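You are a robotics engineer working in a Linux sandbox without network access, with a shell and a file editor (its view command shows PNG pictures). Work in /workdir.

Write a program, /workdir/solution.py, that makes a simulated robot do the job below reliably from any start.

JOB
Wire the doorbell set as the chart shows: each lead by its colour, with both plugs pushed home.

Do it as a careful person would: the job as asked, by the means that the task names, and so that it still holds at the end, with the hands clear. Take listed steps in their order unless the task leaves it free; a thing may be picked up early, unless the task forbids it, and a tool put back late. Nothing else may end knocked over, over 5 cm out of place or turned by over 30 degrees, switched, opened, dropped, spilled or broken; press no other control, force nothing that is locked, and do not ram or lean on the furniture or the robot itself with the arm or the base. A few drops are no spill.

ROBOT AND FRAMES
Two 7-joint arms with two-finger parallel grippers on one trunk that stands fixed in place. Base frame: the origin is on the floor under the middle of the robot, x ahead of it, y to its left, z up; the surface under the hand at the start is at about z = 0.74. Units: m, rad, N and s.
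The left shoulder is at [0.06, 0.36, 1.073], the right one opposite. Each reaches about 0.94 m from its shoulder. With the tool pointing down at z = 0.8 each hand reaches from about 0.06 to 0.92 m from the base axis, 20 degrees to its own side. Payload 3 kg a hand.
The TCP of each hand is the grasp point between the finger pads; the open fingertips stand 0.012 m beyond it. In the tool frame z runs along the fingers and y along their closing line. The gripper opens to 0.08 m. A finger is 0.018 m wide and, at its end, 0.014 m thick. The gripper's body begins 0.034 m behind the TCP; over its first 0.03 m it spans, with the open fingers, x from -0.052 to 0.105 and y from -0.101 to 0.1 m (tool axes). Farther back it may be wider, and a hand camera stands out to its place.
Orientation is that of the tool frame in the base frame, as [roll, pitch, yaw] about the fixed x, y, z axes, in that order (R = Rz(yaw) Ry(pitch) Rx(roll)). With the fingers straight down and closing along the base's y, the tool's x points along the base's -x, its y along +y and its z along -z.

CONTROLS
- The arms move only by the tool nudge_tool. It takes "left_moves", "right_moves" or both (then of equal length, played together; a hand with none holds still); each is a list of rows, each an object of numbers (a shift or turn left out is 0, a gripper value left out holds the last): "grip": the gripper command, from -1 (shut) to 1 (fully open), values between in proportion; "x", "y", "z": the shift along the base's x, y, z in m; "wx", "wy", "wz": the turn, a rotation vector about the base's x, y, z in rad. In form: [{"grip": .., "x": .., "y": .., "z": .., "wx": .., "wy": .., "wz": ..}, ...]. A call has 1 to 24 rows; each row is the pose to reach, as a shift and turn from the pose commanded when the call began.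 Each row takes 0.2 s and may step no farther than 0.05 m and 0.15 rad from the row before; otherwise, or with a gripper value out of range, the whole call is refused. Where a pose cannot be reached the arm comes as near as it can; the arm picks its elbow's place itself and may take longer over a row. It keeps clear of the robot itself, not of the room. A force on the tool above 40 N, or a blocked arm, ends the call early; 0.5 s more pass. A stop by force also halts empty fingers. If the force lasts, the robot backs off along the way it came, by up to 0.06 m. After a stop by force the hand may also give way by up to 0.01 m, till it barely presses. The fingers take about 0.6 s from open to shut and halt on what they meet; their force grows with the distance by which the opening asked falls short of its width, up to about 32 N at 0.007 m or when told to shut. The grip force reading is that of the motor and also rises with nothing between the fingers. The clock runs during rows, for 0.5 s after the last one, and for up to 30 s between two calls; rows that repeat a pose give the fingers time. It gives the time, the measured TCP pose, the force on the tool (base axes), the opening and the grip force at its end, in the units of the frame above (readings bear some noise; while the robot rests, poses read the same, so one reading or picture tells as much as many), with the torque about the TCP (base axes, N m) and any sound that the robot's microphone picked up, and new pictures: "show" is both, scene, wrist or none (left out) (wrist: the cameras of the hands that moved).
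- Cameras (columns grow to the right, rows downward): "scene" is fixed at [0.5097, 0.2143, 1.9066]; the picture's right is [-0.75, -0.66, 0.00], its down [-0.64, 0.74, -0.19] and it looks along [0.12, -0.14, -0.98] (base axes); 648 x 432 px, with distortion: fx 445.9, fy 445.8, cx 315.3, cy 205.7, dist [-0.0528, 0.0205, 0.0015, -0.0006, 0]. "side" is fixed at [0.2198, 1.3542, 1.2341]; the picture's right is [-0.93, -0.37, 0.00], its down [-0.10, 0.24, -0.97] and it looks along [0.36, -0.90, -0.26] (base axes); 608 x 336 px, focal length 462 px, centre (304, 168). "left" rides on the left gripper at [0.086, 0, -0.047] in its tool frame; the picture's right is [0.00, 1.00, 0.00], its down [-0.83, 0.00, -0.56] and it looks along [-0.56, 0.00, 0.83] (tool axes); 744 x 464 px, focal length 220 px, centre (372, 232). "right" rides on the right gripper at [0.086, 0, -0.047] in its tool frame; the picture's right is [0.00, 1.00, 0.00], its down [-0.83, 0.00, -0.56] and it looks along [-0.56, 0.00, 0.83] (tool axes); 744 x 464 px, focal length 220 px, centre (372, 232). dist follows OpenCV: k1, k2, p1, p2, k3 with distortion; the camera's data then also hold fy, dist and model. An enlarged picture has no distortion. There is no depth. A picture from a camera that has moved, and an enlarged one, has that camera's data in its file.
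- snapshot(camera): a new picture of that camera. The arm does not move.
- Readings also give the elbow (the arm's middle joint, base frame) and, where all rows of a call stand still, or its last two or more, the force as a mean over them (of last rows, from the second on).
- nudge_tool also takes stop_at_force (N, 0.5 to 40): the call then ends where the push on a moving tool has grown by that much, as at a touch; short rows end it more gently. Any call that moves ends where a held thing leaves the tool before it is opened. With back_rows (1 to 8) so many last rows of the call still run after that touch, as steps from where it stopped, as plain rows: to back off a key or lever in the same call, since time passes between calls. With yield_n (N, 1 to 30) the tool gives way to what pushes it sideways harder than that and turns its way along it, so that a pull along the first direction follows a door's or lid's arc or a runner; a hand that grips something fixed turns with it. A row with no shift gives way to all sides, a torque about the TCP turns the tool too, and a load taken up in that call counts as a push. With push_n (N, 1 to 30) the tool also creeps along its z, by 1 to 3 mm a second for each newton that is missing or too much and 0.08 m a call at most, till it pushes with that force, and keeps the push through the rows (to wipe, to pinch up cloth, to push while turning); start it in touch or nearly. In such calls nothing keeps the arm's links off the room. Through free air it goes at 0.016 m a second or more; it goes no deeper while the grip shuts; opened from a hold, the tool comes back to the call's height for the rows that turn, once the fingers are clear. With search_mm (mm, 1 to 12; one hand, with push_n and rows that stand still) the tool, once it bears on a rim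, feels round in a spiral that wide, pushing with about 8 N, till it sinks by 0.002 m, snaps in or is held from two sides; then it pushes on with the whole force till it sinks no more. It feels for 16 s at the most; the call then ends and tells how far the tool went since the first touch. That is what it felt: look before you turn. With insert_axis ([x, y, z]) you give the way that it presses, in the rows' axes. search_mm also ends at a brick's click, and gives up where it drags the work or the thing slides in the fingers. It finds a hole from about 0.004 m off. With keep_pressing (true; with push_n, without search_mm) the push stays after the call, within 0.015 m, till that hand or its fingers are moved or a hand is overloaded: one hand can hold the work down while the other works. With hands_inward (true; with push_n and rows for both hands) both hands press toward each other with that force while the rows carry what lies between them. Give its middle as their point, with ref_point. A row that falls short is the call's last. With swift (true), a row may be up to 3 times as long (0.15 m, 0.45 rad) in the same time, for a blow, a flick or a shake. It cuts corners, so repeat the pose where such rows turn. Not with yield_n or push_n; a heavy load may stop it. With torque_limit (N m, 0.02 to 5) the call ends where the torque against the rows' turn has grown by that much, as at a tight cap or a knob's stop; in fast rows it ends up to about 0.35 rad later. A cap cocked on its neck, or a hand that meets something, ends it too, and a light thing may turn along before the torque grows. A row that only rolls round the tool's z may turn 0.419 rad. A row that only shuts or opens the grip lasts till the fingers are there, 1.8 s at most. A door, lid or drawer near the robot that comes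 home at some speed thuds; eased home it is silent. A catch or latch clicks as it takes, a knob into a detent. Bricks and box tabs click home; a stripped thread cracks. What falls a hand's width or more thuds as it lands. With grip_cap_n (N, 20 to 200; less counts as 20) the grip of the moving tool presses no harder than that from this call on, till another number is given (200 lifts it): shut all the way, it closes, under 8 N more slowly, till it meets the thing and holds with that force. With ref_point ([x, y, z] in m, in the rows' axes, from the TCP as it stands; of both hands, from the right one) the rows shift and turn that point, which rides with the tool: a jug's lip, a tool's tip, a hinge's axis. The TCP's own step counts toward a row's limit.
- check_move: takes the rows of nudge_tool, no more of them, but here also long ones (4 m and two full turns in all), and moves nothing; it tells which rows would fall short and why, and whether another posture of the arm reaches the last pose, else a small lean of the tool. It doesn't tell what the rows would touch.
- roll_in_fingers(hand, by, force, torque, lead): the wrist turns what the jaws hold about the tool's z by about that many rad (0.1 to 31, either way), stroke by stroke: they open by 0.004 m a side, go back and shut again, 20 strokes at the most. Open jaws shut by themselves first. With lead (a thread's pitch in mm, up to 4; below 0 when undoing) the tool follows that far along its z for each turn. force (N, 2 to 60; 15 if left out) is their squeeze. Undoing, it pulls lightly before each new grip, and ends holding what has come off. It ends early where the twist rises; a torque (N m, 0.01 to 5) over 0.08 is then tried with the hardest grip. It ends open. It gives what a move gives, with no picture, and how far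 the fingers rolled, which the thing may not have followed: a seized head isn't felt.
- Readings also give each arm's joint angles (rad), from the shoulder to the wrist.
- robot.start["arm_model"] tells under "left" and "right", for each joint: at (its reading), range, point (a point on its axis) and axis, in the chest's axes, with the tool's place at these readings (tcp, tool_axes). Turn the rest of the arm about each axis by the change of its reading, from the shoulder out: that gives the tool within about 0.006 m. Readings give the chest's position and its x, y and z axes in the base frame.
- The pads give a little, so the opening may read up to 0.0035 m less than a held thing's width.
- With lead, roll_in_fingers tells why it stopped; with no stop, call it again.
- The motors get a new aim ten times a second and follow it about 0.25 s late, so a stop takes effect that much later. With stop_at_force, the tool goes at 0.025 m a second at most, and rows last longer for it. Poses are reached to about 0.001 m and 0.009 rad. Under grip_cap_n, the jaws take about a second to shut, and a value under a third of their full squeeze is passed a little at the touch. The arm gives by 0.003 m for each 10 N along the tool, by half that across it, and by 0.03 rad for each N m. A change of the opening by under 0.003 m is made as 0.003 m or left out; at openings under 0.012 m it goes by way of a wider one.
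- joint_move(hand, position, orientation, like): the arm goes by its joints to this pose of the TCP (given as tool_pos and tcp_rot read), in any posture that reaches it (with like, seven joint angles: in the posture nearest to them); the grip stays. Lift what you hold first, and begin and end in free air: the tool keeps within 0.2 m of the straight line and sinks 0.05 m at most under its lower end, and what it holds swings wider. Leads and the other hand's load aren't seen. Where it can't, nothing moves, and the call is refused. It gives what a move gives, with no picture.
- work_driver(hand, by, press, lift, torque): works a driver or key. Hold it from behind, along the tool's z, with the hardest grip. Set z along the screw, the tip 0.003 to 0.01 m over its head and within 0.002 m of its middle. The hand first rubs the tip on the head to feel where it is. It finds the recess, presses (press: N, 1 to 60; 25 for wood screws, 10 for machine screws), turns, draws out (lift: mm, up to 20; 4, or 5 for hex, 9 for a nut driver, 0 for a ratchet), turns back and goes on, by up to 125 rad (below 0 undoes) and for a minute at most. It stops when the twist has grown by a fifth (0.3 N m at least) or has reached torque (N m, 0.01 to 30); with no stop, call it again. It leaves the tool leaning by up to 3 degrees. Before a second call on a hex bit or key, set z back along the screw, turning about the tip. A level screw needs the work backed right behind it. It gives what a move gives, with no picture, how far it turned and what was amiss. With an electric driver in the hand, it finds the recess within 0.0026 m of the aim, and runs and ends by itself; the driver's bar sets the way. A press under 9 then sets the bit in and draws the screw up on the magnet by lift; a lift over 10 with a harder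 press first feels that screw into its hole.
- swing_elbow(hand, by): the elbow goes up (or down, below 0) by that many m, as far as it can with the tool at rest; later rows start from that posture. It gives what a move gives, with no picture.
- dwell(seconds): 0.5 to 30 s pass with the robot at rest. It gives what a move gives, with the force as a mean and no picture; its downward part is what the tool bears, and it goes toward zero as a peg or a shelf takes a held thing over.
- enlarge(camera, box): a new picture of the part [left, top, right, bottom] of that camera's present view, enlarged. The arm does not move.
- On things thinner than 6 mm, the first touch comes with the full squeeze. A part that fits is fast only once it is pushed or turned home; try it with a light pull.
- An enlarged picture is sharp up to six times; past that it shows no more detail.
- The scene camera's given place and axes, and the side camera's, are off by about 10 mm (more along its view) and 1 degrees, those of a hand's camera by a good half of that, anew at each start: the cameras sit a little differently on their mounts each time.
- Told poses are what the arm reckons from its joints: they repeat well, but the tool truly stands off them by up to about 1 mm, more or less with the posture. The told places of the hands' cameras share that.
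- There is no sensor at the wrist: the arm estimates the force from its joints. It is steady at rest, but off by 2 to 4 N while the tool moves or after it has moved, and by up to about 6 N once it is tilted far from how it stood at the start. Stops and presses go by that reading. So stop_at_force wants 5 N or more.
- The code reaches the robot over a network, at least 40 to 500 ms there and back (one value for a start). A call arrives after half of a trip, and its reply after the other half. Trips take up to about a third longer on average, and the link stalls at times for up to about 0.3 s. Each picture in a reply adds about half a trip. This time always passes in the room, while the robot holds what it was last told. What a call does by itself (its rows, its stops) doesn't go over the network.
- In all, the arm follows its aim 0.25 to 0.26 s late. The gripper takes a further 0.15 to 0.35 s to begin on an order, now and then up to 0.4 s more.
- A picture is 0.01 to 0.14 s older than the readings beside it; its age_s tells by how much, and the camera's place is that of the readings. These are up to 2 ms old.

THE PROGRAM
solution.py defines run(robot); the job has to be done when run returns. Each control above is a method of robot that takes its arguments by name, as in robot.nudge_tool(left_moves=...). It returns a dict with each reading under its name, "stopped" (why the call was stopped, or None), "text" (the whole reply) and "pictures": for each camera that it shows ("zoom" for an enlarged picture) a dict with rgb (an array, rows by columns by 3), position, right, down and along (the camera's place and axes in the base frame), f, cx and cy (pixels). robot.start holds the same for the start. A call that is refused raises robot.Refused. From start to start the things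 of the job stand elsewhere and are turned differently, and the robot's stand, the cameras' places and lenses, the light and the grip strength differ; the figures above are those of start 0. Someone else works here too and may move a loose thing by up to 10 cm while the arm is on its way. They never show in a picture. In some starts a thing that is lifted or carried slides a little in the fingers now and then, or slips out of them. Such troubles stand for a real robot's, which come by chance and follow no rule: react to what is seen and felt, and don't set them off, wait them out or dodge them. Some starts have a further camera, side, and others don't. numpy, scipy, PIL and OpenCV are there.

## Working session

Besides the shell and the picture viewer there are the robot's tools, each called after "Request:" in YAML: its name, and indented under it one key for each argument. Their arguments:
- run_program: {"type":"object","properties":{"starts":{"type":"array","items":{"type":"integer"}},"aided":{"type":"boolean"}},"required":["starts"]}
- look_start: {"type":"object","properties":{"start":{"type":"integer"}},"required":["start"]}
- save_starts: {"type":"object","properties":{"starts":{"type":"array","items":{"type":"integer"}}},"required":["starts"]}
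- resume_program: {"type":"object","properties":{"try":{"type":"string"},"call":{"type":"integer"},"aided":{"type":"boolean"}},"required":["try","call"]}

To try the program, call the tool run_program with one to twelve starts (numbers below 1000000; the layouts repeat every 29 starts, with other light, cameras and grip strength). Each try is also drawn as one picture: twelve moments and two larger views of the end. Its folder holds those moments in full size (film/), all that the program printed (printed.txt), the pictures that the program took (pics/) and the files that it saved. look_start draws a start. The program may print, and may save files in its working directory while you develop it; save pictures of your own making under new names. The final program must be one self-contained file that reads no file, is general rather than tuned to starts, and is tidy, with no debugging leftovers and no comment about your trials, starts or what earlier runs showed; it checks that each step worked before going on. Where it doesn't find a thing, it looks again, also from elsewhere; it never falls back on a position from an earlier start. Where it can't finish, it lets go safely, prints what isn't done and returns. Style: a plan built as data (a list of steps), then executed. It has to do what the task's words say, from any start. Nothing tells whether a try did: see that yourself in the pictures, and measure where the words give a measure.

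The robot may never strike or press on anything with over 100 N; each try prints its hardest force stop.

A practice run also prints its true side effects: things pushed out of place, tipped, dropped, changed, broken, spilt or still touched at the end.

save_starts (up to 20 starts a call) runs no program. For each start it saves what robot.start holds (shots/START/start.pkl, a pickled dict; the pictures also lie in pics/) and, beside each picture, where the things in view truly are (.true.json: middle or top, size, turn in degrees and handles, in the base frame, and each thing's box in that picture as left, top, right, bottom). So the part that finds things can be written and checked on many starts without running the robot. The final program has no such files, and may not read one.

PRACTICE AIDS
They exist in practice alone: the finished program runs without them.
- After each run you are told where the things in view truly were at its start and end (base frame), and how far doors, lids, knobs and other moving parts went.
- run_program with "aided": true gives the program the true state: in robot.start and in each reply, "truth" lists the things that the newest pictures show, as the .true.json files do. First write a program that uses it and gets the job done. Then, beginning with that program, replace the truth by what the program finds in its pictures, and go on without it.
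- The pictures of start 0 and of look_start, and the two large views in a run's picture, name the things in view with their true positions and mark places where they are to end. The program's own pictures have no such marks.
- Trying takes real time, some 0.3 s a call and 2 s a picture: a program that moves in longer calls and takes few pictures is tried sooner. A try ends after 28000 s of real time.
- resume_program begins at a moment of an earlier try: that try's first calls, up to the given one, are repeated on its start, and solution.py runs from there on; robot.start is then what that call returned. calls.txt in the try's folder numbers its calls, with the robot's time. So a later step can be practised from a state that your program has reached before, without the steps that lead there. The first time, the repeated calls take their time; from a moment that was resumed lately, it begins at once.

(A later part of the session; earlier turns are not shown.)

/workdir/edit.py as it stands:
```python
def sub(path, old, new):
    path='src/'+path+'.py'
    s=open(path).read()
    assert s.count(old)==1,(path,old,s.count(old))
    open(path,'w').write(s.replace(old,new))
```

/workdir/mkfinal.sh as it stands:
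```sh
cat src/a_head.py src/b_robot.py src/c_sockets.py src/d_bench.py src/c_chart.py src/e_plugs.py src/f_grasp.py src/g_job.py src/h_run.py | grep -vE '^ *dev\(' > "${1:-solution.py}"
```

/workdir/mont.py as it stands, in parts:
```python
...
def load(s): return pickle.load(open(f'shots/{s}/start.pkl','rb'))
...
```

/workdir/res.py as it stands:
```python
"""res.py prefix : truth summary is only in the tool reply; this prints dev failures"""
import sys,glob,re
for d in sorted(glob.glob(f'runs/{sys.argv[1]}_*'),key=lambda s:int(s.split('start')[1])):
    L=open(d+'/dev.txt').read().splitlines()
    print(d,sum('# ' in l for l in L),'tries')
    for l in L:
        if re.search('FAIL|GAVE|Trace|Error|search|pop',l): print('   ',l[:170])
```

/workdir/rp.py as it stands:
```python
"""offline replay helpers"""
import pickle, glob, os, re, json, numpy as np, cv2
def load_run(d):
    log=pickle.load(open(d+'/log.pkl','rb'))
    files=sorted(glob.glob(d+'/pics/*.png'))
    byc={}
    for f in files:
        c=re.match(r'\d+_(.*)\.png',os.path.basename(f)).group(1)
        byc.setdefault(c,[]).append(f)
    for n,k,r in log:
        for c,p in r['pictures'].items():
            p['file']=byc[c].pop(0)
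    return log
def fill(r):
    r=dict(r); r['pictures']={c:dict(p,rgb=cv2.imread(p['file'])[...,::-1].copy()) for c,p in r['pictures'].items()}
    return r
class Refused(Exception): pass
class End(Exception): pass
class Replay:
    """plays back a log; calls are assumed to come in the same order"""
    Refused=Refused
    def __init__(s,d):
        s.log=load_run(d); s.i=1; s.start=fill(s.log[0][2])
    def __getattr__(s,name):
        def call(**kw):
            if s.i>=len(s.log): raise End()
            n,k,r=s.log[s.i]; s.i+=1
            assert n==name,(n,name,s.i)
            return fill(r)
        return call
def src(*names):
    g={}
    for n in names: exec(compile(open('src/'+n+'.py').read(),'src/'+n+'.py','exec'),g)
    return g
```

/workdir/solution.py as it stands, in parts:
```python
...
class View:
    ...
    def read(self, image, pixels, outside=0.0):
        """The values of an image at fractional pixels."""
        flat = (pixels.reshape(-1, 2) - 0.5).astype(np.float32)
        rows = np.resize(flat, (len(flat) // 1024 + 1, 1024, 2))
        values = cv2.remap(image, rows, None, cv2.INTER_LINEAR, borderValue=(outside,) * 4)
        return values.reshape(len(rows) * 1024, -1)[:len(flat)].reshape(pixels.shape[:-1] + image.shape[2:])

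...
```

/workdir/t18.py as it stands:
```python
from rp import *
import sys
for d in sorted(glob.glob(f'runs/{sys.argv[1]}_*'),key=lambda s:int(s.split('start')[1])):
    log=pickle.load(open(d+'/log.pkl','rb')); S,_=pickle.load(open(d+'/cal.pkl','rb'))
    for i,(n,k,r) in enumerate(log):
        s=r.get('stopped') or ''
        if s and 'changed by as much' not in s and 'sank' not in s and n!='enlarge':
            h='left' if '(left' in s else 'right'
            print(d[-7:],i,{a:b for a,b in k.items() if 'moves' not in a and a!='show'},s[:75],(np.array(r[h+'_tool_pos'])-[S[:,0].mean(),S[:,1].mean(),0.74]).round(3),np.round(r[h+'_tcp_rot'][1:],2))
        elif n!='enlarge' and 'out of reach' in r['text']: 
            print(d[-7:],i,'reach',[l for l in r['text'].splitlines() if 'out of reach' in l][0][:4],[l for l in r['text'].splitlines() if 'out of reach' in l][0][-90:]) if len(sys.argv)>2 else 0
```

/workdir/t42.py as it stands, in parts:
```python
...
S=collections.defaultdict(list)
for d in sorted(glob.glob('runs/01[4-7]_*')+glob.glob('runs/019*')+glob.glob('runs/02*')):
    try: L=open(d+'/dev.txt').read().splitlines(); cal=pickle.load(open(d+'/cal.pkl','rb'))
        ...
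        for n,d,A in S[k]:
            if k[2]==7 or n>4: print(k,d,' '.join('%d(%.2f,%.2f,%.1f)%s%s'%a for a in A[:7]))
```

Request:
run_program:
  starts: [230,234,235,237,244,245,249,251,253,255,256,258]

```text
start 230: the program ran to its end; ended at 1048 s after 457 calls; force stops 0; side effects: none; picture: runs/019_start230/film.png
truly, at the start (base frame, m): green lead middle [0.594, -0.224, 0.743]; green plug middle [0.552, -0.076, 0.747], turned 179.0 degrees; green plug middle [0.602, -0.071, 0.747], turned 15.0 degrees; white lead middle [0.65, 0.293, 0.744]; white plug middle [0.546, 0.175, 0.747], turned 139.0 degrees; white plug middle [0.589, 0.158, 0.747], turned 146.0 degrees; blue lead middle [0.685, 0.236, 0.744]; blue plug middle [0.635, 0.089, 0.747], turned -4.0 degrees; blue plug middle [0.683, 0.085, 0.747], turned -7.0 degrees; red lead middle [0.718, -0.184, 0.743]; red plug middle [0.657, -0.05, 0.747], turned -161.0 degrees; red plug middle [0.702, -0.028, 0.747], turned -162.0 degrees
truly, at the end (base frame, m): green lead middle [0.638, 0.165, 0.753]; green plug middle [0.763, 0.33, 0.77], turned 74.0 degrees; green plug middle [0.763, -0.002, 0.77], turned -89.0 degrees; white lead middle [0.632, 0.035, 0.755]; white plug middle [0.763, 0.19, 0.77], turned 19.0 degrees; white plug middle [0.763, -0.114, 0.77], turned -90.0 degrees; blue lead middle [0.632, -0.1, 0.751]; blue plug middle [0.763, -0.25, 0.77], turned 97.0 degrees; blue plug middle [0.763, 0.054, 0.77], turned 115.0 degrees; red lead middle [0.638, -0.217, 0.752]; red plug middle [0.763, -0.058, 0.77], turned 92.0 degrees; red plug middle [0.763, -0.39, 0.77], turned -58.0 degrees
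All leads are wired as the chart shows.

start 234: the program ran to its end; ended at 1039 s after 440 calls; force stops 2, the hardest at 40 N; side effects: none; picture: runs/019_start234/film.png
truly, at the start (base frame, m): green lead middle [0.479, -0.172, 0.743]; green plug middle [0.464, -0.02, 0.747], turned 170.0 degrees; green plug middle [0.513, -0.023, 0.747], turned 6.0 degrees; white lead middle [0.498, 0.262, 0.743]; white plug middle [0.481, 0.109, 0.747], turned 176.0 degrees; white plug middle [0.531, 0.112, 0.747], turned 22.0 degrees; blue lead middle [0.587, 0.304, 0.743]; blue plug middle [0.598, 0.151, 0.747], turned -176.0 degrees; blue plug middle [0.646, 0.162, 0.747], turned 30.0 degrees; red lead middle [0.65, -0.184, 0.743]; red plug middle [0.642, -0.03, 0.747], turned 166.0 degrees; red plug middle [0.692, -0.036, 0.747], turned 159.0 degrees
truly, at the end (base frame, m): green lead middle [0.588, 0.215, 0.753]; green plug middle [0.713, 0.38, 0.77], turned -82.0 degrees; green plug middle [0.713, 0.048, 0.77], turned 88.0 degrees; white lead middle [0.582, 0.081, 0.754]; white plug middle [0.713, 0.24, 0.77], turned 58.0 degrees; white plug middle [0.713, -0.064, 0.77], turned -89.0 degrees; blue lead middle [0.582, -0.046, 0.752]; blue plug middle [0.713, -0.2, 0.77], turned 91.0 degrees; blue plug middle [0.713, 0.104, 0.77], turned -143.0 degrees; red lead middle [0.587, -0.172, 0.754]; red plug middle [0.713, -0.008, 0.77], turned -86.0 degrees; red plug middle [0.713, -0.34, 0.77], turned 67.0 degrees
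All leads are wired as the chart shows.

start 235: the program ran to its end; ended at 883 s after 399 calls; force stops 1, the hardest at 40 N; side effects: none; picture: runs/019_start235/film.png
truly, at the start (base frame, m): green lead middle [0.401, -0.48, 0.739]; green plug middle [0.469, -0.343, 0.748], turned -35.0 degrees; green plug middle [0.509, -0.372, 0.748], turned -35.0 degrees; white lead middle [0.45, -0.004, 0.743]; white plug middle [0.511, -0.145, 0.747], turned -154.0 degrees; white plug middle [0.553, -0.118, 0.747], turned -154.0 degrees; blue lead middle [0.619, 0.185, 0.743]; blue plug middle [0.583, 0.035, 0.747], turned 167.0 degrees; blue plug middle [0.633, 0.032, 0.747], turned 12.0 degrees; red lead middle [0.607, -0.372, 0.743]; red plug middle [0.566, -0.225, 0.747], turned 179.0 degrees; red plug middle [0.616, -0.219, 0.747], turned 171.0 degrees
truly, at the end (base frame, m): green lead middle [0.537, 0.07, 0.755]; green plug middle [0.663, -0.102, 0.77], turned -93.0 degrees; green plug middle [0.663, 0.23, 0.77], turned -88.0 degrees; white lead middle [0.531, -0.059, 0.751]; white plug middle [0.663, -0.214, 0.77], turned -170.0 degrees; white plug middle [0.663, 0.09, 0.77], turned -89.0 degrees; blue lead middle [0.532, -0.196, 0.751]; blue plug middle [0.663, -0.35, 0.77], turned -127.0 degrees; blue plug middle [0.663, -0.046, 0.77], turned 81.0 degrees; red lead middle [0.538, -0.325, 0.753]; red plug middle [0.663, -0.158, 0.77], turned 95.0 degrees; red plug middle [0.663, -0.49, 0.77], turned 83.0 degrees
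All leads are wired as the chart shows.

start 237: the program ran to its end; ended at 849 s after 386 calls; force stops 0; side effects: none; picture: runs/019_start237/film.png
truly, at the start (base frame, m): green lead middle [0.677, -0.379, 0.744]; green plug middle [0.559, -0.28, 0.747], turned -146.0 degrees; green plug middle [0.598, -0.248, 0.747], turned -147.0 degrees; white lead middle [0.536, 0.014, 0.743]; white plug middle [0.596, -0.128, 0.747], turned -154.0 degrees; white plug middle [0.638, -0.101, 0.747], turned -154.0 degrees; blue lead middle [0.697, 0.138, 0.743]; blue plug middle [0.623, 0.004, 0.747], turned 151.0 degrees; blue plug middle [0.67, -0.013, 0.747], turned -3.0 degrees; red lead middle [0.649, -0.417, 0.744]; red plug middle [0.693, -0.27, 0.747], turned -28.0 degrees; red plug middle [0.738, -0.291, 0.748], turned -83.0 degrees
truly, at the end (base frame, m): green lead middle [0.638, 0.065, 0.752]; green plug middle [0.763, 0.23, 0.77], turned 75.0 degrees; green plug middle [0.763, -0.102, 0.77], turned -73.0 degrees; white lead middle [0.665, -0.061, 0.758]; white plug middle [0.763, -0.214, 0.77], turned -90.0 degrees; white plug middle [0.763, 0.09, 0.77], turned -90.0 degrees; blue lead middle [0.633, -0.197, 0.751]; blue plug middle [0.763, -0.35, 0.77], turned -104.0 degrees; blue plug middle [0.763, -0.046, 0.77], turned 88.0 degrees; red lead middle [0.638, -0.324, 0.753]; red plug middle [0.763, -0.158, 0.77], turned -86.0 degrees; red plug middle [0.763, -0.49, 0.77], turned 84.0 degrees
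All leads are wired as the chart shows.

start 244: the program ran to its end; ended at 873 s after 402 calls; force stops 0; side effects: none; picture: runs/019_start244/film.png
truly, at the start (base frame, m): green lead middle [0.548, -0.199, 0.743]; green plug middle [0.602, -0.055, 0.747], turned 143.0 degrees; green plug middle [0.645, -0.08, 0.747], turned -22.0 degrees; white lead middle [0.512, 0.252, 0.742]; white plug middle [0.537, 0.1, 0.747], turned -167.0 degrees; white plug middle [0.584, 0.116, 0.747], turned -167.0 degrees; blue lead middle [0.704, 0.2, 0.743]; blue plug middle [0.687, 0.048, 0.747], turned 174.0 degrees; blue plug middle [0.737, 0.05, 0.747], turned 20.0 degrees; red lead middle [0.611, -0.309, 0.743]; red plug middle [0.666, -0.166, 0.747], turned 143.0 degrees; red plug middle [0.709, -0.191, 0.747], turned 135.0 degrees
truly, at the end (base frame, m): green lead middle [0.638, 0.116, 0.752]; green plug middle [0.763, 0.28, 0.77], turned -114.0 degrees; green plug middle [0.763, -0.052, 0.77], turned 51.0 degrees; white lead middle [0.631, -0.008, 0.751]; white plug middle [0.763, -0.164, 0.77], turned 88.0 degrees; white plug middle [0.763, 0.14, 0.77], turned -101.0 degrees; blue lead middle [0.632, -0.144, 0.751]; blue plug middle [0.763, -0.3, 0.77], turned -112.0 degrees; blue plug middle [0.763, 0.004, 0.77], turned 96.0 degrees; red lead middle [0.637, -0.275, 0.753]; red plug middle [0.763, -0.108, 0.77], turned -90.0 degrees; red plug middle [0.763, -0.44, 0.77], turned -86.0 degrees
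All leads are wired as the chart shows.

start 245: the program ran to its end; ended at 920 s after 428 calls; force stops 0; side effects: none; picture: runs/019_start245/film.png
truly, at the start (base frame, m): green lead middle [0.491, -0.291, 0.725]; green plug middle [0.511, -0.142, 0.747], turned -23.0 degrees; green plug middle [0.558, -0.161, 0.747], turned -25.0 degrees; white lead middle [0.581, 0.179, 0.743]; white plug middle [0.523, 0.037, 0.747], turned 160.0 degrees; white plug middle [0.571, 0.026, 0.747], turned 7.0 degrees; blue lead middle [0.685, 0.23, 0.743]; blue plug middle [0.671, 0.077, 0.747], turned 175.0 degrees; blue plug middle [0.721, 0.08, 0.747], turned 20.0 degrees; red lead middle [0.714, -0.251, 0.743]; red plug middle [0.64, -0.124, 0.747], turned -155.0 degrees; red plug middle [0.683, -0.097, 0.747], turned -156.0 degrees
truly, at the end (base frame, m): green lead middle [0.638, 0.121, 0.756]; green plug middle [0.763, -0.052, 0.77], turned -74.0 degrees; green plug middle [0.763, 0.28, 0.77], turned 141.0 degrees; white lead middle [0.635, -0.011, 0.76]; white plug middle [0.763, 0.139, 0.769], turned -153.0 degrees; white plug middle [0.763, -0.164, 0.77], turned -90.0 degrees; blue lead middle [0.632, -0.155, 0.752]; blue plug middle [0.763, -0.3, 0.77], turned 96.0 degrees; blue plug middle [0.763, 0.004, 0.77], turned 115.0 degrees; red lead middle [0.639, -0.267, 0.753]; red plug middle [0.763, -0.108, 0.77], turned -95.0 degrees; red plug middle [0.763, -0.44, 0.77], turned 97.0 degrees
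All leads are wired as the chart shows.

start 249: the program ran to its end; ended at 975 s after 443 calls; force stops 0; side effects: none; picture: runs/019_start249/film.png
truly, at the start (base frame, m): green lead middle [0.467, -0.244, 0.701]; green plug middle [0.517, -0.111, 0.748], turned -31.0 degrees; green plug middle [0.556, -0.144, 0.747], turned -40.0 degrees; white lead middle [0.576, 0.207, 0.743]; white plug middle [0.54, 0.057, 0.747], turned 169.0 degrees; white plug middle [0.59, 0.054, 0.747], turned 152.0 degrees; blue lead middle [0.64, 0.299, 0.743]; blue plug middle [0.624, 0.146, 0.747], turned 171.0 degrees; blue plug middle [0.674, 0.149, 0.747], turned 22.0 degrees; red lead middle [0.648, -0.186, 0.743]; red plug middle [0.67, -0.034, 0.747], turned 155.0 degrees; red plug middle [0.718, -0.049, 0.747], turned 148.0 degrees
truly, at the end (base frame, m): green lead middle [0.64, 0.218, 0.755]; green plug middle [0.763, 0.048, 0.769], turned -167.0 degrees; green plug middle [0.763, 0.38, 0.77], turned -125.0 degrees; white lead middle [0.631, 0.088, 0.752]; white plug middle [0.763, -0.064, 0.77], turned -168.0 degrees; white plug middle [0.763, 0.24, 0.77], turned 89.0 degrees; blue lead middle [0.632, -0.042, 0.752]; blue plug middle [0.763, -0.2, 0.77], turned 153.0 degrees; blue plug middle [0.763, 0.104, 0.77], turned -90.0 degrees; red lead middle [0.637, -0.175, 0.752]; red plug middle [0.763, -0.008, 0.77], turned -20.0 degrees; red plug middle [0.763, -0.34, 0.77], turned 87.0 degrees
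All leads are wired as the chart shows.

start 251: the program ran to its end; ended at 990 s after 433 calls; force stops 1, the hardest at 40 N; side effects: none; picture: runs/019_start251/film.png
truly, at the start (base frame, m): green lead middle [0.661, -0.247, 0.743]; green plug middle [0.623, -0.099, 0.747], turned 178.0 degrees; green plug middle [0.673, -0.094, 0.747], turned 14.0 degrees; white lead middle [0.427, 0.122, 0.716]; white plug middle [0.477, -0.018, 0.747], turned -146.0 degrees; white plug middle [0.516, 0.012, 0.747], turned -143.0 degrees; blue lead middle [0.663, 0.179, 0.743]; blue plug middle [0.588, 0.052, 0.747], turned 141.0 degrees; blue plug middle [0.63, 0.025, 0.747], turned -25.0 degrees; red lead middle [0.504, -0.301, 0.743]; red plug middle [0.569, -0.162, 0.747], turned 138.0 degrees; red plug middle [0.61, -0.19, 0.747], turned 126.0 degrees
truly, at the end (base frame, m): green lead middle [0.588, 0.114, 0.753]; green plug middle [0.713, 0.28, 0.77], turned -103.0 degrees; green plug middle [0.713, -0.052, 0.77], turned -91.0 degrees; white lead middle [0.583, -0.006, 0.751]; white plug middle [0.713, -0.164, 0.77], turned 92.0 degrees; white plug middle [0.713, 0.14, 0.77], turned -92.0 degrees; blue lead middle [0.584, -0.153, 0.751]; blue plug middle [0.713, -0.3, 0.77], turned 91.0 degrees; blue plug middle [0.713, 0.004, 0.77], turned 81.0 degrees; red lead middle [0.588, -0.273, 0.753]; red plug middle [0.713, -0.108, 0.77], turned 85.0 degrees; red plug middle [0.713, -0.44, 0.77], turned 26.0 degrees
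All leads are wired as the chart shows.

start 253: the program ran to its end; ended at 841 s after 400 calls; force stops 0; side effects: none; picture: runs/019_start253/film.png
truly, at the start (base frame, m): green lead middle [0.544, -0.285, 0.744]; green plug middle [0.54, -0.123, 0.747], turned 0.0 degrees; green plug middle [0.571, -0.147, 0.747], turned 8.0 degrees; white lead middle [0.538, 0.281, 0.744]; white plug middle [0.54, 0.13, 0.747], turned 12.0 degrees; white plug middle [0.6, 0.136, 0.747], turned -168.0 degrees; blue lead middle [0.551, 0.14, 0.743]; blue plug middle [0.581, -0.011, 0.747], turned 129.0 degrees; blue plug middle [0.627, 0.008, 0.747], turned -164.0 degrees; red lead middle [0.616, -0.224, 0.744]; red plug middle [0.633, -0.079, 0.747], turned 159.0 degrees; red plug middle [0.686, -0.08, 0.747], turned 153.0 degrees
truly, at the end (base frame, m): green lead middle [0.638, 0.164, 0.752]; green plug middle [0.763, 0.33, 0.77], turned 93.0 degrees; green plug middle [0.763, -0.002, 0.77], turned 53.0 degrees; white lead middle [0.631, 0.04, 0.751]; white plug middle [0.763, -0.114, 0.77], turned 111.0 degrees; white plug middle [0.763, 0.19, 0.77], turned -92.0 degrees; blue lead middle [0.632, -0.099, 0.75]; blue plug middle [0.763, -0.25, 0.77], turned 168.0 degrees; blue plug middle [0.763, 0.054, 0.77], turned -90.0 degrees; red lead middle [0.637, -0.225, 0.752]; red plug middle [0.763, -0.058, 0.77], turned 94.0 degrees; red plug middle [0.763, -0.39, 0.77], turned 25.0 degrees
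All leads are wired as the chart shows.

start 255: the program ran to its end; ended at 861 s after 373 calls; force stops 0; side effects: none; picture: runs/019_start255/film.png
truly, at the start (base frame, m): green lead middle [0.632, -0.26, 0.743]; green plug middle [0.604, -0.129, 0.747], turned -156.0 degrees; green plug middle [0.647, -0.104, 0.747], turned 37.0 degrees; white lead middle [0.435, -0.009, 0.719]; white plug middle [0.461, -0.158, 0.747], turned -157.0 degrees; white plug middle [0.509, -0.132, 0.747], turned -150.0 degrees; blue lead middle [0.7, 0.176, 0.743]; blue plug middle [0.659, 0.039, 0.747], turned 148.0 degrees; blue plug middle [0.705, 0.018, 0.747], turned -10.0 degrees; red lead middle [0.691, -0.411, 0.743]; red plug middle [0.656, -0.262, 0.747], turned 178.0 degrees; red plug middle [0.705, -0.257, 0.747], turned 174.0 degrees
truly, at the end (base frame, m): green lead middle [0.592, 0.078, 0.753]; green plug middle [0.713, 0.23, 0.77], turned -32.0 degrees; green plug middle [0.713, -0.102, 0.77], turned -24.0 degrees; white lead middle [0.583, -0.051, 0.75]; white plug middle [0.713, -0.214, 0.77], turned -153.0 degrees; white plug middle [0.713, 0.09, 0.77], turned -88.0 degrees; blue lead middle [0.583, -0.207, 0.752]; blue plug middle [0.713, -0.35, 0.77], turned 157.0 degrees; blue plug middle [0.713, -0.046, 0.77], turned 110.0 degrees; red lead middle [0.588, -0.326, 0.753]; red plug middle [0.713, -0.158, 0.77], turned 30.0 degrees; red plug middle [0.713, -0.49, 0.77], turned 86.0 degrees
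All leads are wired as the chart shows.

start 256: the program ran to its end; ended at 896 s after 416 calls; force stops 0; side effects: none; picture: runs/019_start256/film.png
truly, at the start (base frame, m): green lead middle [0.494, -0.298, 0.743]; green plug middle [0.507, -0.145, 0.747], turned 159.0 degrees; green plug middle [0.555, -0.157, 0.747], turned -4.0 degrees; white lead middle [0.597, 0.146, 0.743]; white plug middle [0.618, -0.006, 0.747], turned -170.0 degrees; white plug middle [0.666, 0.009, 0.747], turned 66.0 degrees; blue lead middle [0.503, 0.222, 0.743]; blue plug middle [0.524, 0.07, 0.747], turned -173.0 degrees; blue plug middle [0.572, 0.085, 0.747], turned 33.0 degrees; red lead middle [0.588, -0.232, 0.743]; red plug middle [0.605, -0.076, 0.747], turned 147.0 degrees; red plug middle [0.65, -0.098, 0.747], turned 146.0 degrees
truly, at the end (base frame, m): green lead middle [0.588, 0.215, 0.753]; green plug middle [0.713, 0.38, 0.77], turned -91.0 degrees; green plug middle [0.713, 0.048, 0.77], turned 90.0 degrees; white lead middle [0.581, 0.086, 0.751]; white plug middle [0.713, -0.064, 0.77], turned 73.0 degrees; white plug middle [0.713, 0.24, 0.77], turned -120.0 degrees; blue lead middle [0.582, -0.044, 0.751]; blue plug middle [0.713, -0.2, 0.77], turned -96.0 degrees; blue plug middle [0.713, 0.104, 0.77], turned 95.0 degrees; red lead middle [0.588, -0.18, 0.752]; red plug middle [0.713, -0.008, 0.77], turned 86.0 degrees; red plug middle [0.713, -0.34, 0.77], turned 70.0 degrees
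All leads are wired as the chart shows.

start 258: the program ran to its end; ended at 904 s after 418 calls; force stops 0; side effects: none; picture: runs/019_start258/film.png
truly, at the start (base frame, m): green lead middle [0.624, -0.271, 0.743]; green plug middle [0.668, -0.124, 0.747], turned 147.0 degrees; green plug middle [0.713, -0.146, 0.747], turned -17.0 degrees; white lead middle [0.485, 0.123, 0.719]; white plug middle [0.513, -0.025, 0.747], turned -155.0 degrees; white plug middle [0.56, 0.001, 0.747], turned -150.0 degrees; blue lead middle [0.616, 0.173, 0.743]; blue plug middle [0.625, 0.019, 0.747], turned -177.0 degrees; blue plug middle [0.674, 0.03, 0.747], turned 29.0 degrees; red lead middle [0.697, -0.445, 0.743]; red plug middle [0.695, -0.292, 0.747], turned 164.0 degrees; red plug middle [0.744, -0.299, 0.747], turned 157.0 degrees
truly, at the end (base frame, m): green lead middle [0.638, 0.064, 0.753]; green plug middle [0.763, 0.23, 0.77], turned -98.0 degrees; green plug middle [0.763, -0.102, 0.77], turned -87.0 degrees; white lead middle [0.632, -0.065, 0.753]; white plug middle [0.763, 0.09, 0.77], turned -85.0 degrees; white plug middle [0.763, -0.214, 0.77], turned 89.0 degrees; blue lead middle [0.632, -0.197, 0.75]; blue plug middle [0.762, -0.35, 0.769], turned -177.0 degrees; blue plug middle [0.763, -0.046, 0.77], turned 119.0 degrees; red lead middle [0.638, -0.324, 0.753]; red plug middle [0.763, -0.158, 0.77], turned -90.0 degrees; red plug middle [0.763, -0.49, 0.77], turned 83.0 degrees
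All leads are wired as the chart shows.
```

```bash
cd /workdir && python3 res.py 019 | cut -c1-150; python3 t18.py 019 | cut -c1-170; sed -i "s#glob.glob('runs/01\[4-7\]_\*')+##" t42.py; sed -i "s/if k\[2\]==7 or n>4/if True/" t42.py; python3 t42.py; for d in runs/019_*; do echo $d $(awk '/ok plug in the white/{f=1} /ok lay the green lead ready/{f=0} f&&/# (haul|fetch)/{n++} END{print n}' $d/dev.txt); done
```

```text
runs/019_start230 30 tries
runs/019_start234 29 tries
    [346] FAIL the red plug lies otherwise than it seemed
runs/019_start235 27 tries
runs/019_start237 26 tries
    [176] search [] [ -2.726   1.07    0.611 -21.369 -22.939] [-0.6, -0.8, -0.6] stopped in row 10 (left hand): it sank and bears again, or is held fr
    [177] FAIL the plug did not snap in
runs/019_start244 27 tries
    [25] FAIL the left hand cannot reach there
runs/019_start245 29 tries
    [192] search ['heard: snap'] [  1.328   0.407  -1.198  14.959 -27.997] [-1.3, 0.3, 0.5] stopped in row 10 (left hand): it sank and bears again, or
    [320] FAIL the red plug lies otherwise than it seemed
runs/019_start249 29 tries
runs/019_start251 29 tries
runs/019_start253 27 tries
runs/019_start255 25 tries
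runs/019_start256 27 tries
runs/019_start258 28 tries
    [85] FAIL the lead is not squarely between the fingers
    [194] search ['heard: snap'] [  1.382  -1.075  -0.323  17.713 -30.   ] [-2.2, -0.1, 1.7] stopped in row 10 (right hand): it sank and bears again, 
tart234 245 {'stop_at_force': 6} stopped in row 6 (left hand): the force on the tool passed its limit at 40  [-0.264  0.66   0.012] [-0.    0.92]
tart234 264 {'stop_at_force': 6} stopped in row 7 (left hand): the force on the tool passed its limit at 40  [-0.265  0.573  0.012] [0.   0.62]
tart235 251 {'stop_at_force': 6} stopped in row 6 (left hand): the force on the tool passed its limit at 40  [-0.262  0.573  0.013] [ 0.   -2.47]
tart251 99 {'stop_at_force': 6} stopped in row 7 (right hand): the force on the tool passed its limit at 40 [-0.266 -0.317  0.012] [ 0.  -2.8]
tart258 85 {} stopped in row 5 (left hand): the held thing left the tool; the commanded p [-0.257  0.661  0.026] [-0.   -2.48]
('blue', 1, 1) 2 mean 2.5 [2, 3]
('blue', 5, 5) 10 mean 2.3 [2, 2, 2, 2, 2, 2, 2, 2, 3, 4]
('green', 7, 7) 12 mean 2.9 [2, 2, 2, 2, 3, 3, 3, 3, 3, 3, 4, 5]
('red', 0, 0) 11 mean 2.7 [2, 2, 2, 2, 3, 3, 3, 3, 3, 3, 4]
('red', 3, 3) 1 mean 2.0 [2]
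('white', 2, 2) 1 mean 3.0 [3]
('white', 6, 6) 11 mean 2.7 [2, 2, 2, 2, 2, 3, 3, 3, 3, 4, 4]
('green', 7, 7) 019_230 7(-0.10,0.38,-1.1)sP 4(-0.14,0.33,-0.7)sP
('green', 7, 7) 019_234 7(-0.09,0.38,-1.1)sP 4(-0.13,0.34,-0.6)sP
('green', 7, 7) 019_235 7(-0.10,0.38,-1.2)sP 4(-0.16,0.32,-0.8)sP
('green', 7, 7) 019_237 7(-0.09,0.38,-1.1)sP 4(-0.15,0.33,-0.9)cr 4(-0.13,0.25,-0.3)sP
('green', 7, 7) 019_244 7(-0.12,0.36,-1.2)sP 4(-0.18,0.31,-1.0)cr 4(-0.15,0.23,-0.9)sP
('green', 7, 7) 019_245 7(-0.09,0.39,-1.3)sP 4(-0.15,0.33,-0.6)cr 4(-0.15,0.25,-0.9)sP
('green', 7, 7) 019_249 7(-0.07,0.41,-1.4)sP 4(-0.15,0.35,-0.7)cr 4(-0.11,0.27,-0.5)sP
('green', 7, 7) 019_251 7(-0.08,0.37,-1.0)sP 4(-0.19,0.32,-0.9)cr 4(-0.11,0.12,-0.9)sP
('green', 7, 7) 019_253 7(-0.14,0.34,-1.4)sP 4(-0.19,0.32,-0.9)cr 4(-0.13,0.25,-0.9)cr 4(-0.15,0.08,-1.3)sP
('green', 7, 7) 019_255 7(-0.14,0.37,-0.9)sP 4(-0.17,0.32,-0.5)sP
('green', 7, 7) 019_256 7(-0.09,0.38,-1.1)sP 4(-0.16,0.32,-0.8)cr 4(-0.11,0.25,-0.8)sP
('green', 7, 7) 019_258 7(-0.10,0.36,-1.2)cr 7(-0.13,0.32,-1.2)cr 7(-0.15,0.22,-1.4)sP 4(-0.20,0.30,-1.1)cr 4(-0.11,0.10,-0.7)sP
runs/019_start230 1
runs/019_start234 2
runs/019_start235 2
runs/019_start237 1
runs/019_start244 1
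runs/019_start245 1
runs/019_start249 2
runs/019_start251 1
runs/019_start253 1
runs/019_start255 1
runs/019_start256 1
runs/019_start258 1
```

```bash
cd /workdir && python3 - <<'E'
import pickle,glob,numpy as np
np.set_printoptions(precision=4,suppress=True,linewidth=200)
for d,i in (('019_start234',245),('019_start234',264),('019_start235',251),('019_start251',99),('017_start211',161)):
    log=pickle.load(open(f'runs/{d}/log.pkl','rb'))
    cal=pickle.load(open(f'runs/{d}/cal.pkl','rb')); tz=np.median(cal[0][:,2])-0.03
    name,kw,rep=log[i]; h='left' if 'left_moves' in kw else 'right'
    print(d,i,'tz',round(tz,4),[round(r['z'],4) for r in kw[h+'_moves']])
    for j in (i-1,i,i+1):
        r=log[j][2]; print('   ',j,round(r['time_s'],1),r[h+'_tool_pos'],r[h+'_wrist_force'],r[h+'_ft_torque'],r[h+'_finger_gap'])
    print('   ',rep['stopped'][:400])
# all feeling moves
n=0;S=[]
for d in sorted(glob.glob('runs/01[679]_*')):
    log=pickle.load(open(d+'/log.pkl','rb'))
    for i,(name,kw,rep) in enumerate(log):
        if name=='nudge_tool' and kw.get('stop_at_force')==6:
            h='left' if 'left_moves' in kw else 'right'
            rows=kw[h+'_moves']
            if len(rows)>=7 and abs(rows[0]['z'])<0.0014 and rep[h+'_finger_gap']>0.02:
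                s=rep['stopped'] or ''
                S.append(('40' if 'limit at 40' in s else 'stop' if s else 'none', rep[h+'_tool_pos'][2], np.linalg.norm(rep[h+'_wrist_force']), s[:120]))
import collections
print(collections.Counter(s[0] for s in S))
print(collections.Counter(s[3][20:] for s in S).most_common(8))
for k in ('40','stop','none'):
    a=np.array([s[1:3] for s in S if s[0]==k]); 
    if len(a): print(k,np.percentile(a,(0,10,50,90,100),axis=0).T)
E
```

```text
019_start234 245 tz 0.7398 [-0.0013, -0.0026, -0.0038, -0.0051, -0.0064, -0.0077, -0.009, -0.0102, -0.0102]
    244 608.0 [0.4638, 0.6799, 0.7573] [0.4, 0.7, 2.7] [-0.15, 0.13, 0.01] 0.027
    245 610.1 [0.4639, 0.6799, 0.7519] [-1.0, -0.7, 3.1] [-0.06, 0.08, 0.03] 0.027
    246 612.0 [0.464, 0.6801, 0.7532] [-0.3, -0.5, 1.7] [-0.04, 0.11, 0.06] 0.0027
    stopped in row 6 (left hand): the force on the tool passed its limit at 40 N (the readings are from after the stop); the commanded pose is now the measured one
019_start234 264 tz 0.7398 [-0.0012, -0.0023, -0.0035, -0.0046, -0.0058, -0.007, -0.0081, -0.0093, -0.0104, -0.0104]
    263 656.8 [0.4626, 0.5929, 0.7575] [-1.4, 0.9, 1.3] [-0.17, -0.09, 0.05] 0.0267
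    264 658.7 [0.4623, 0.5929, 0.7522] [-0.7, 0.4, 1.1] [-0.09, 0.01, 0.0] 0.0267
    265 660.5 [0.4625, 0.5929, 0.7536] [1.2, 0.5, 1.4] [-0.08, 0.23, -0.03] 0.003
    stopped in row 7 (left hand): the force on the tool passed its limit at 40 N (the readings are from after the stop); the commanded pose is now the measured one
019_start235 251 tz 0.7397 [-0.0013, -0.0026, -0.0039, -0.0052, -0.0064, -0.0077, -0.009, -0.0103, -0.0103]
    250 583.6 [0.4157, 0.4428, 0.7573] [-0.5, -0.4, -0.4] [-0.16, 0.04, 0.07] 0.0272
    251 585.4 [0.4156, 0.4428, 0.7526] [0.1, 0.1, -0.7] [-0.04, 0.07, 0.05] 0.0272
    252 587.2 [0.4159, 0.4428, 0.7541] [-0.1, 0.2, -0.5] [0.05, -0.03, 0.02] 0.003
    stopped in row 6 (left hand): the force on the tool passed its limit at 40 N (the readings are from after the stop); the commanded pose is now the measured one
019_start251 99 tz 0.7405 [-0.0012, -0.0025, -0.0037, -0.005, -0.0062, -0.0074, -0.0087, -0.0099, -0.0099]
    98 249.0 [0.4626, -0.397, 0.7577] [1.7, 0.6, 1.2] [-0.23, 0.0, -0.13] 0.0296
    99 251.0 [0.4624, -0.3973, 0.7522] [2.0, -0.4, 1.3] [-0.1, 0.1, -0.04] 0.0296
    100 252.8 [0.4624, -0.3971, 0.7533] [2.4, -0.9, 0.7] [0.16, 0.23, -0.06] 0.0029
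    stopped in row 7 (right hand): the force on the tool passed its limit at 40 N (the readings are from after the stop); the commanded pose is now the measured one
017_start211 161 tz 0.7391 [-0.0013, -0.0025, -0.0038, -0.005, -0.0063, -0.0075, -0.0088, -0.01, -0.01]
    160 382.9 [0.415, 0.4078, 0.7564] [0.5, 0.5, -1.6] [-0.22, 0.29, 0.1] 0.0276
    161 384.6 [0.415, 0.4086, 0.7524] [0.0, -0.3, -1.5] [-0.09, 0.14, 0.07] 0.0273
    162 386.4 [0.4148, 0.4082, 0.7536] [0.6, -1.7, -3.0] [0.01, 0.2, 0.03] 0.0034
    stopped in row 6 (left hand): the force on the tool passed its limit at 40 N (the readings are from after the stop); the commanded pose is now the measured one
Counter({'stop': 319, '40': 9, 'none': 1})
[('ft hand): the force on the tool changed by as much as was asked; the commanded pose now lies on the ', 204), ('ght hand): the force on the tool changed by as much as was asked; the commanded pose now lies on the', 115), ('ft hand): the force on the tool passed its limit at 40 N (the readings are from after the stop); the', 7), ('ght hand): the force on the tool passed its limit at 40 N (the readings are from after the stop); th', 2), ('', 1)]
40 [[0.7514 0.7518 0.7522 0.7527 0.7531]
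 [0.7141 1.062  1.4457 2.6013 3.3317]]
stop [[0.7508 0.752  0.7524 0.7539 0.7585]
 [0.3606 0.9539 1.7292 2.936  5.2953]]
none [[0.7523 0.7523 0.7523 0.7523 0.7523]
 [7.3178 7.3178 7.3178 7.3178 7.3178]]
```

```bash
cd /workdir && python3 - <<'E'
from edit import sub
sub('g_job', 'step=0.0013, stop_at_force=6', 'step=0.0007, stop_at_force=6')
E
rm -rf src_v9 && cp -r src src_v9 && sh mkfinal.sh && python3 -c "import ast;ast.parse(open('solution.py').read());print('ok')" && grep -cE "dev\(|pickle|open\(|__import__|truth" solution.py; awk 'length>120' solution.py | wc -l; python3 -c "print([s%29 for s in (261,262,263,264,265,266,267,268,269,270,271,272)])"
```

```text
ok
0
0
[0, 1, 2, 3, 4, 5, 6, 7, 8, 9, 10, 11]
```

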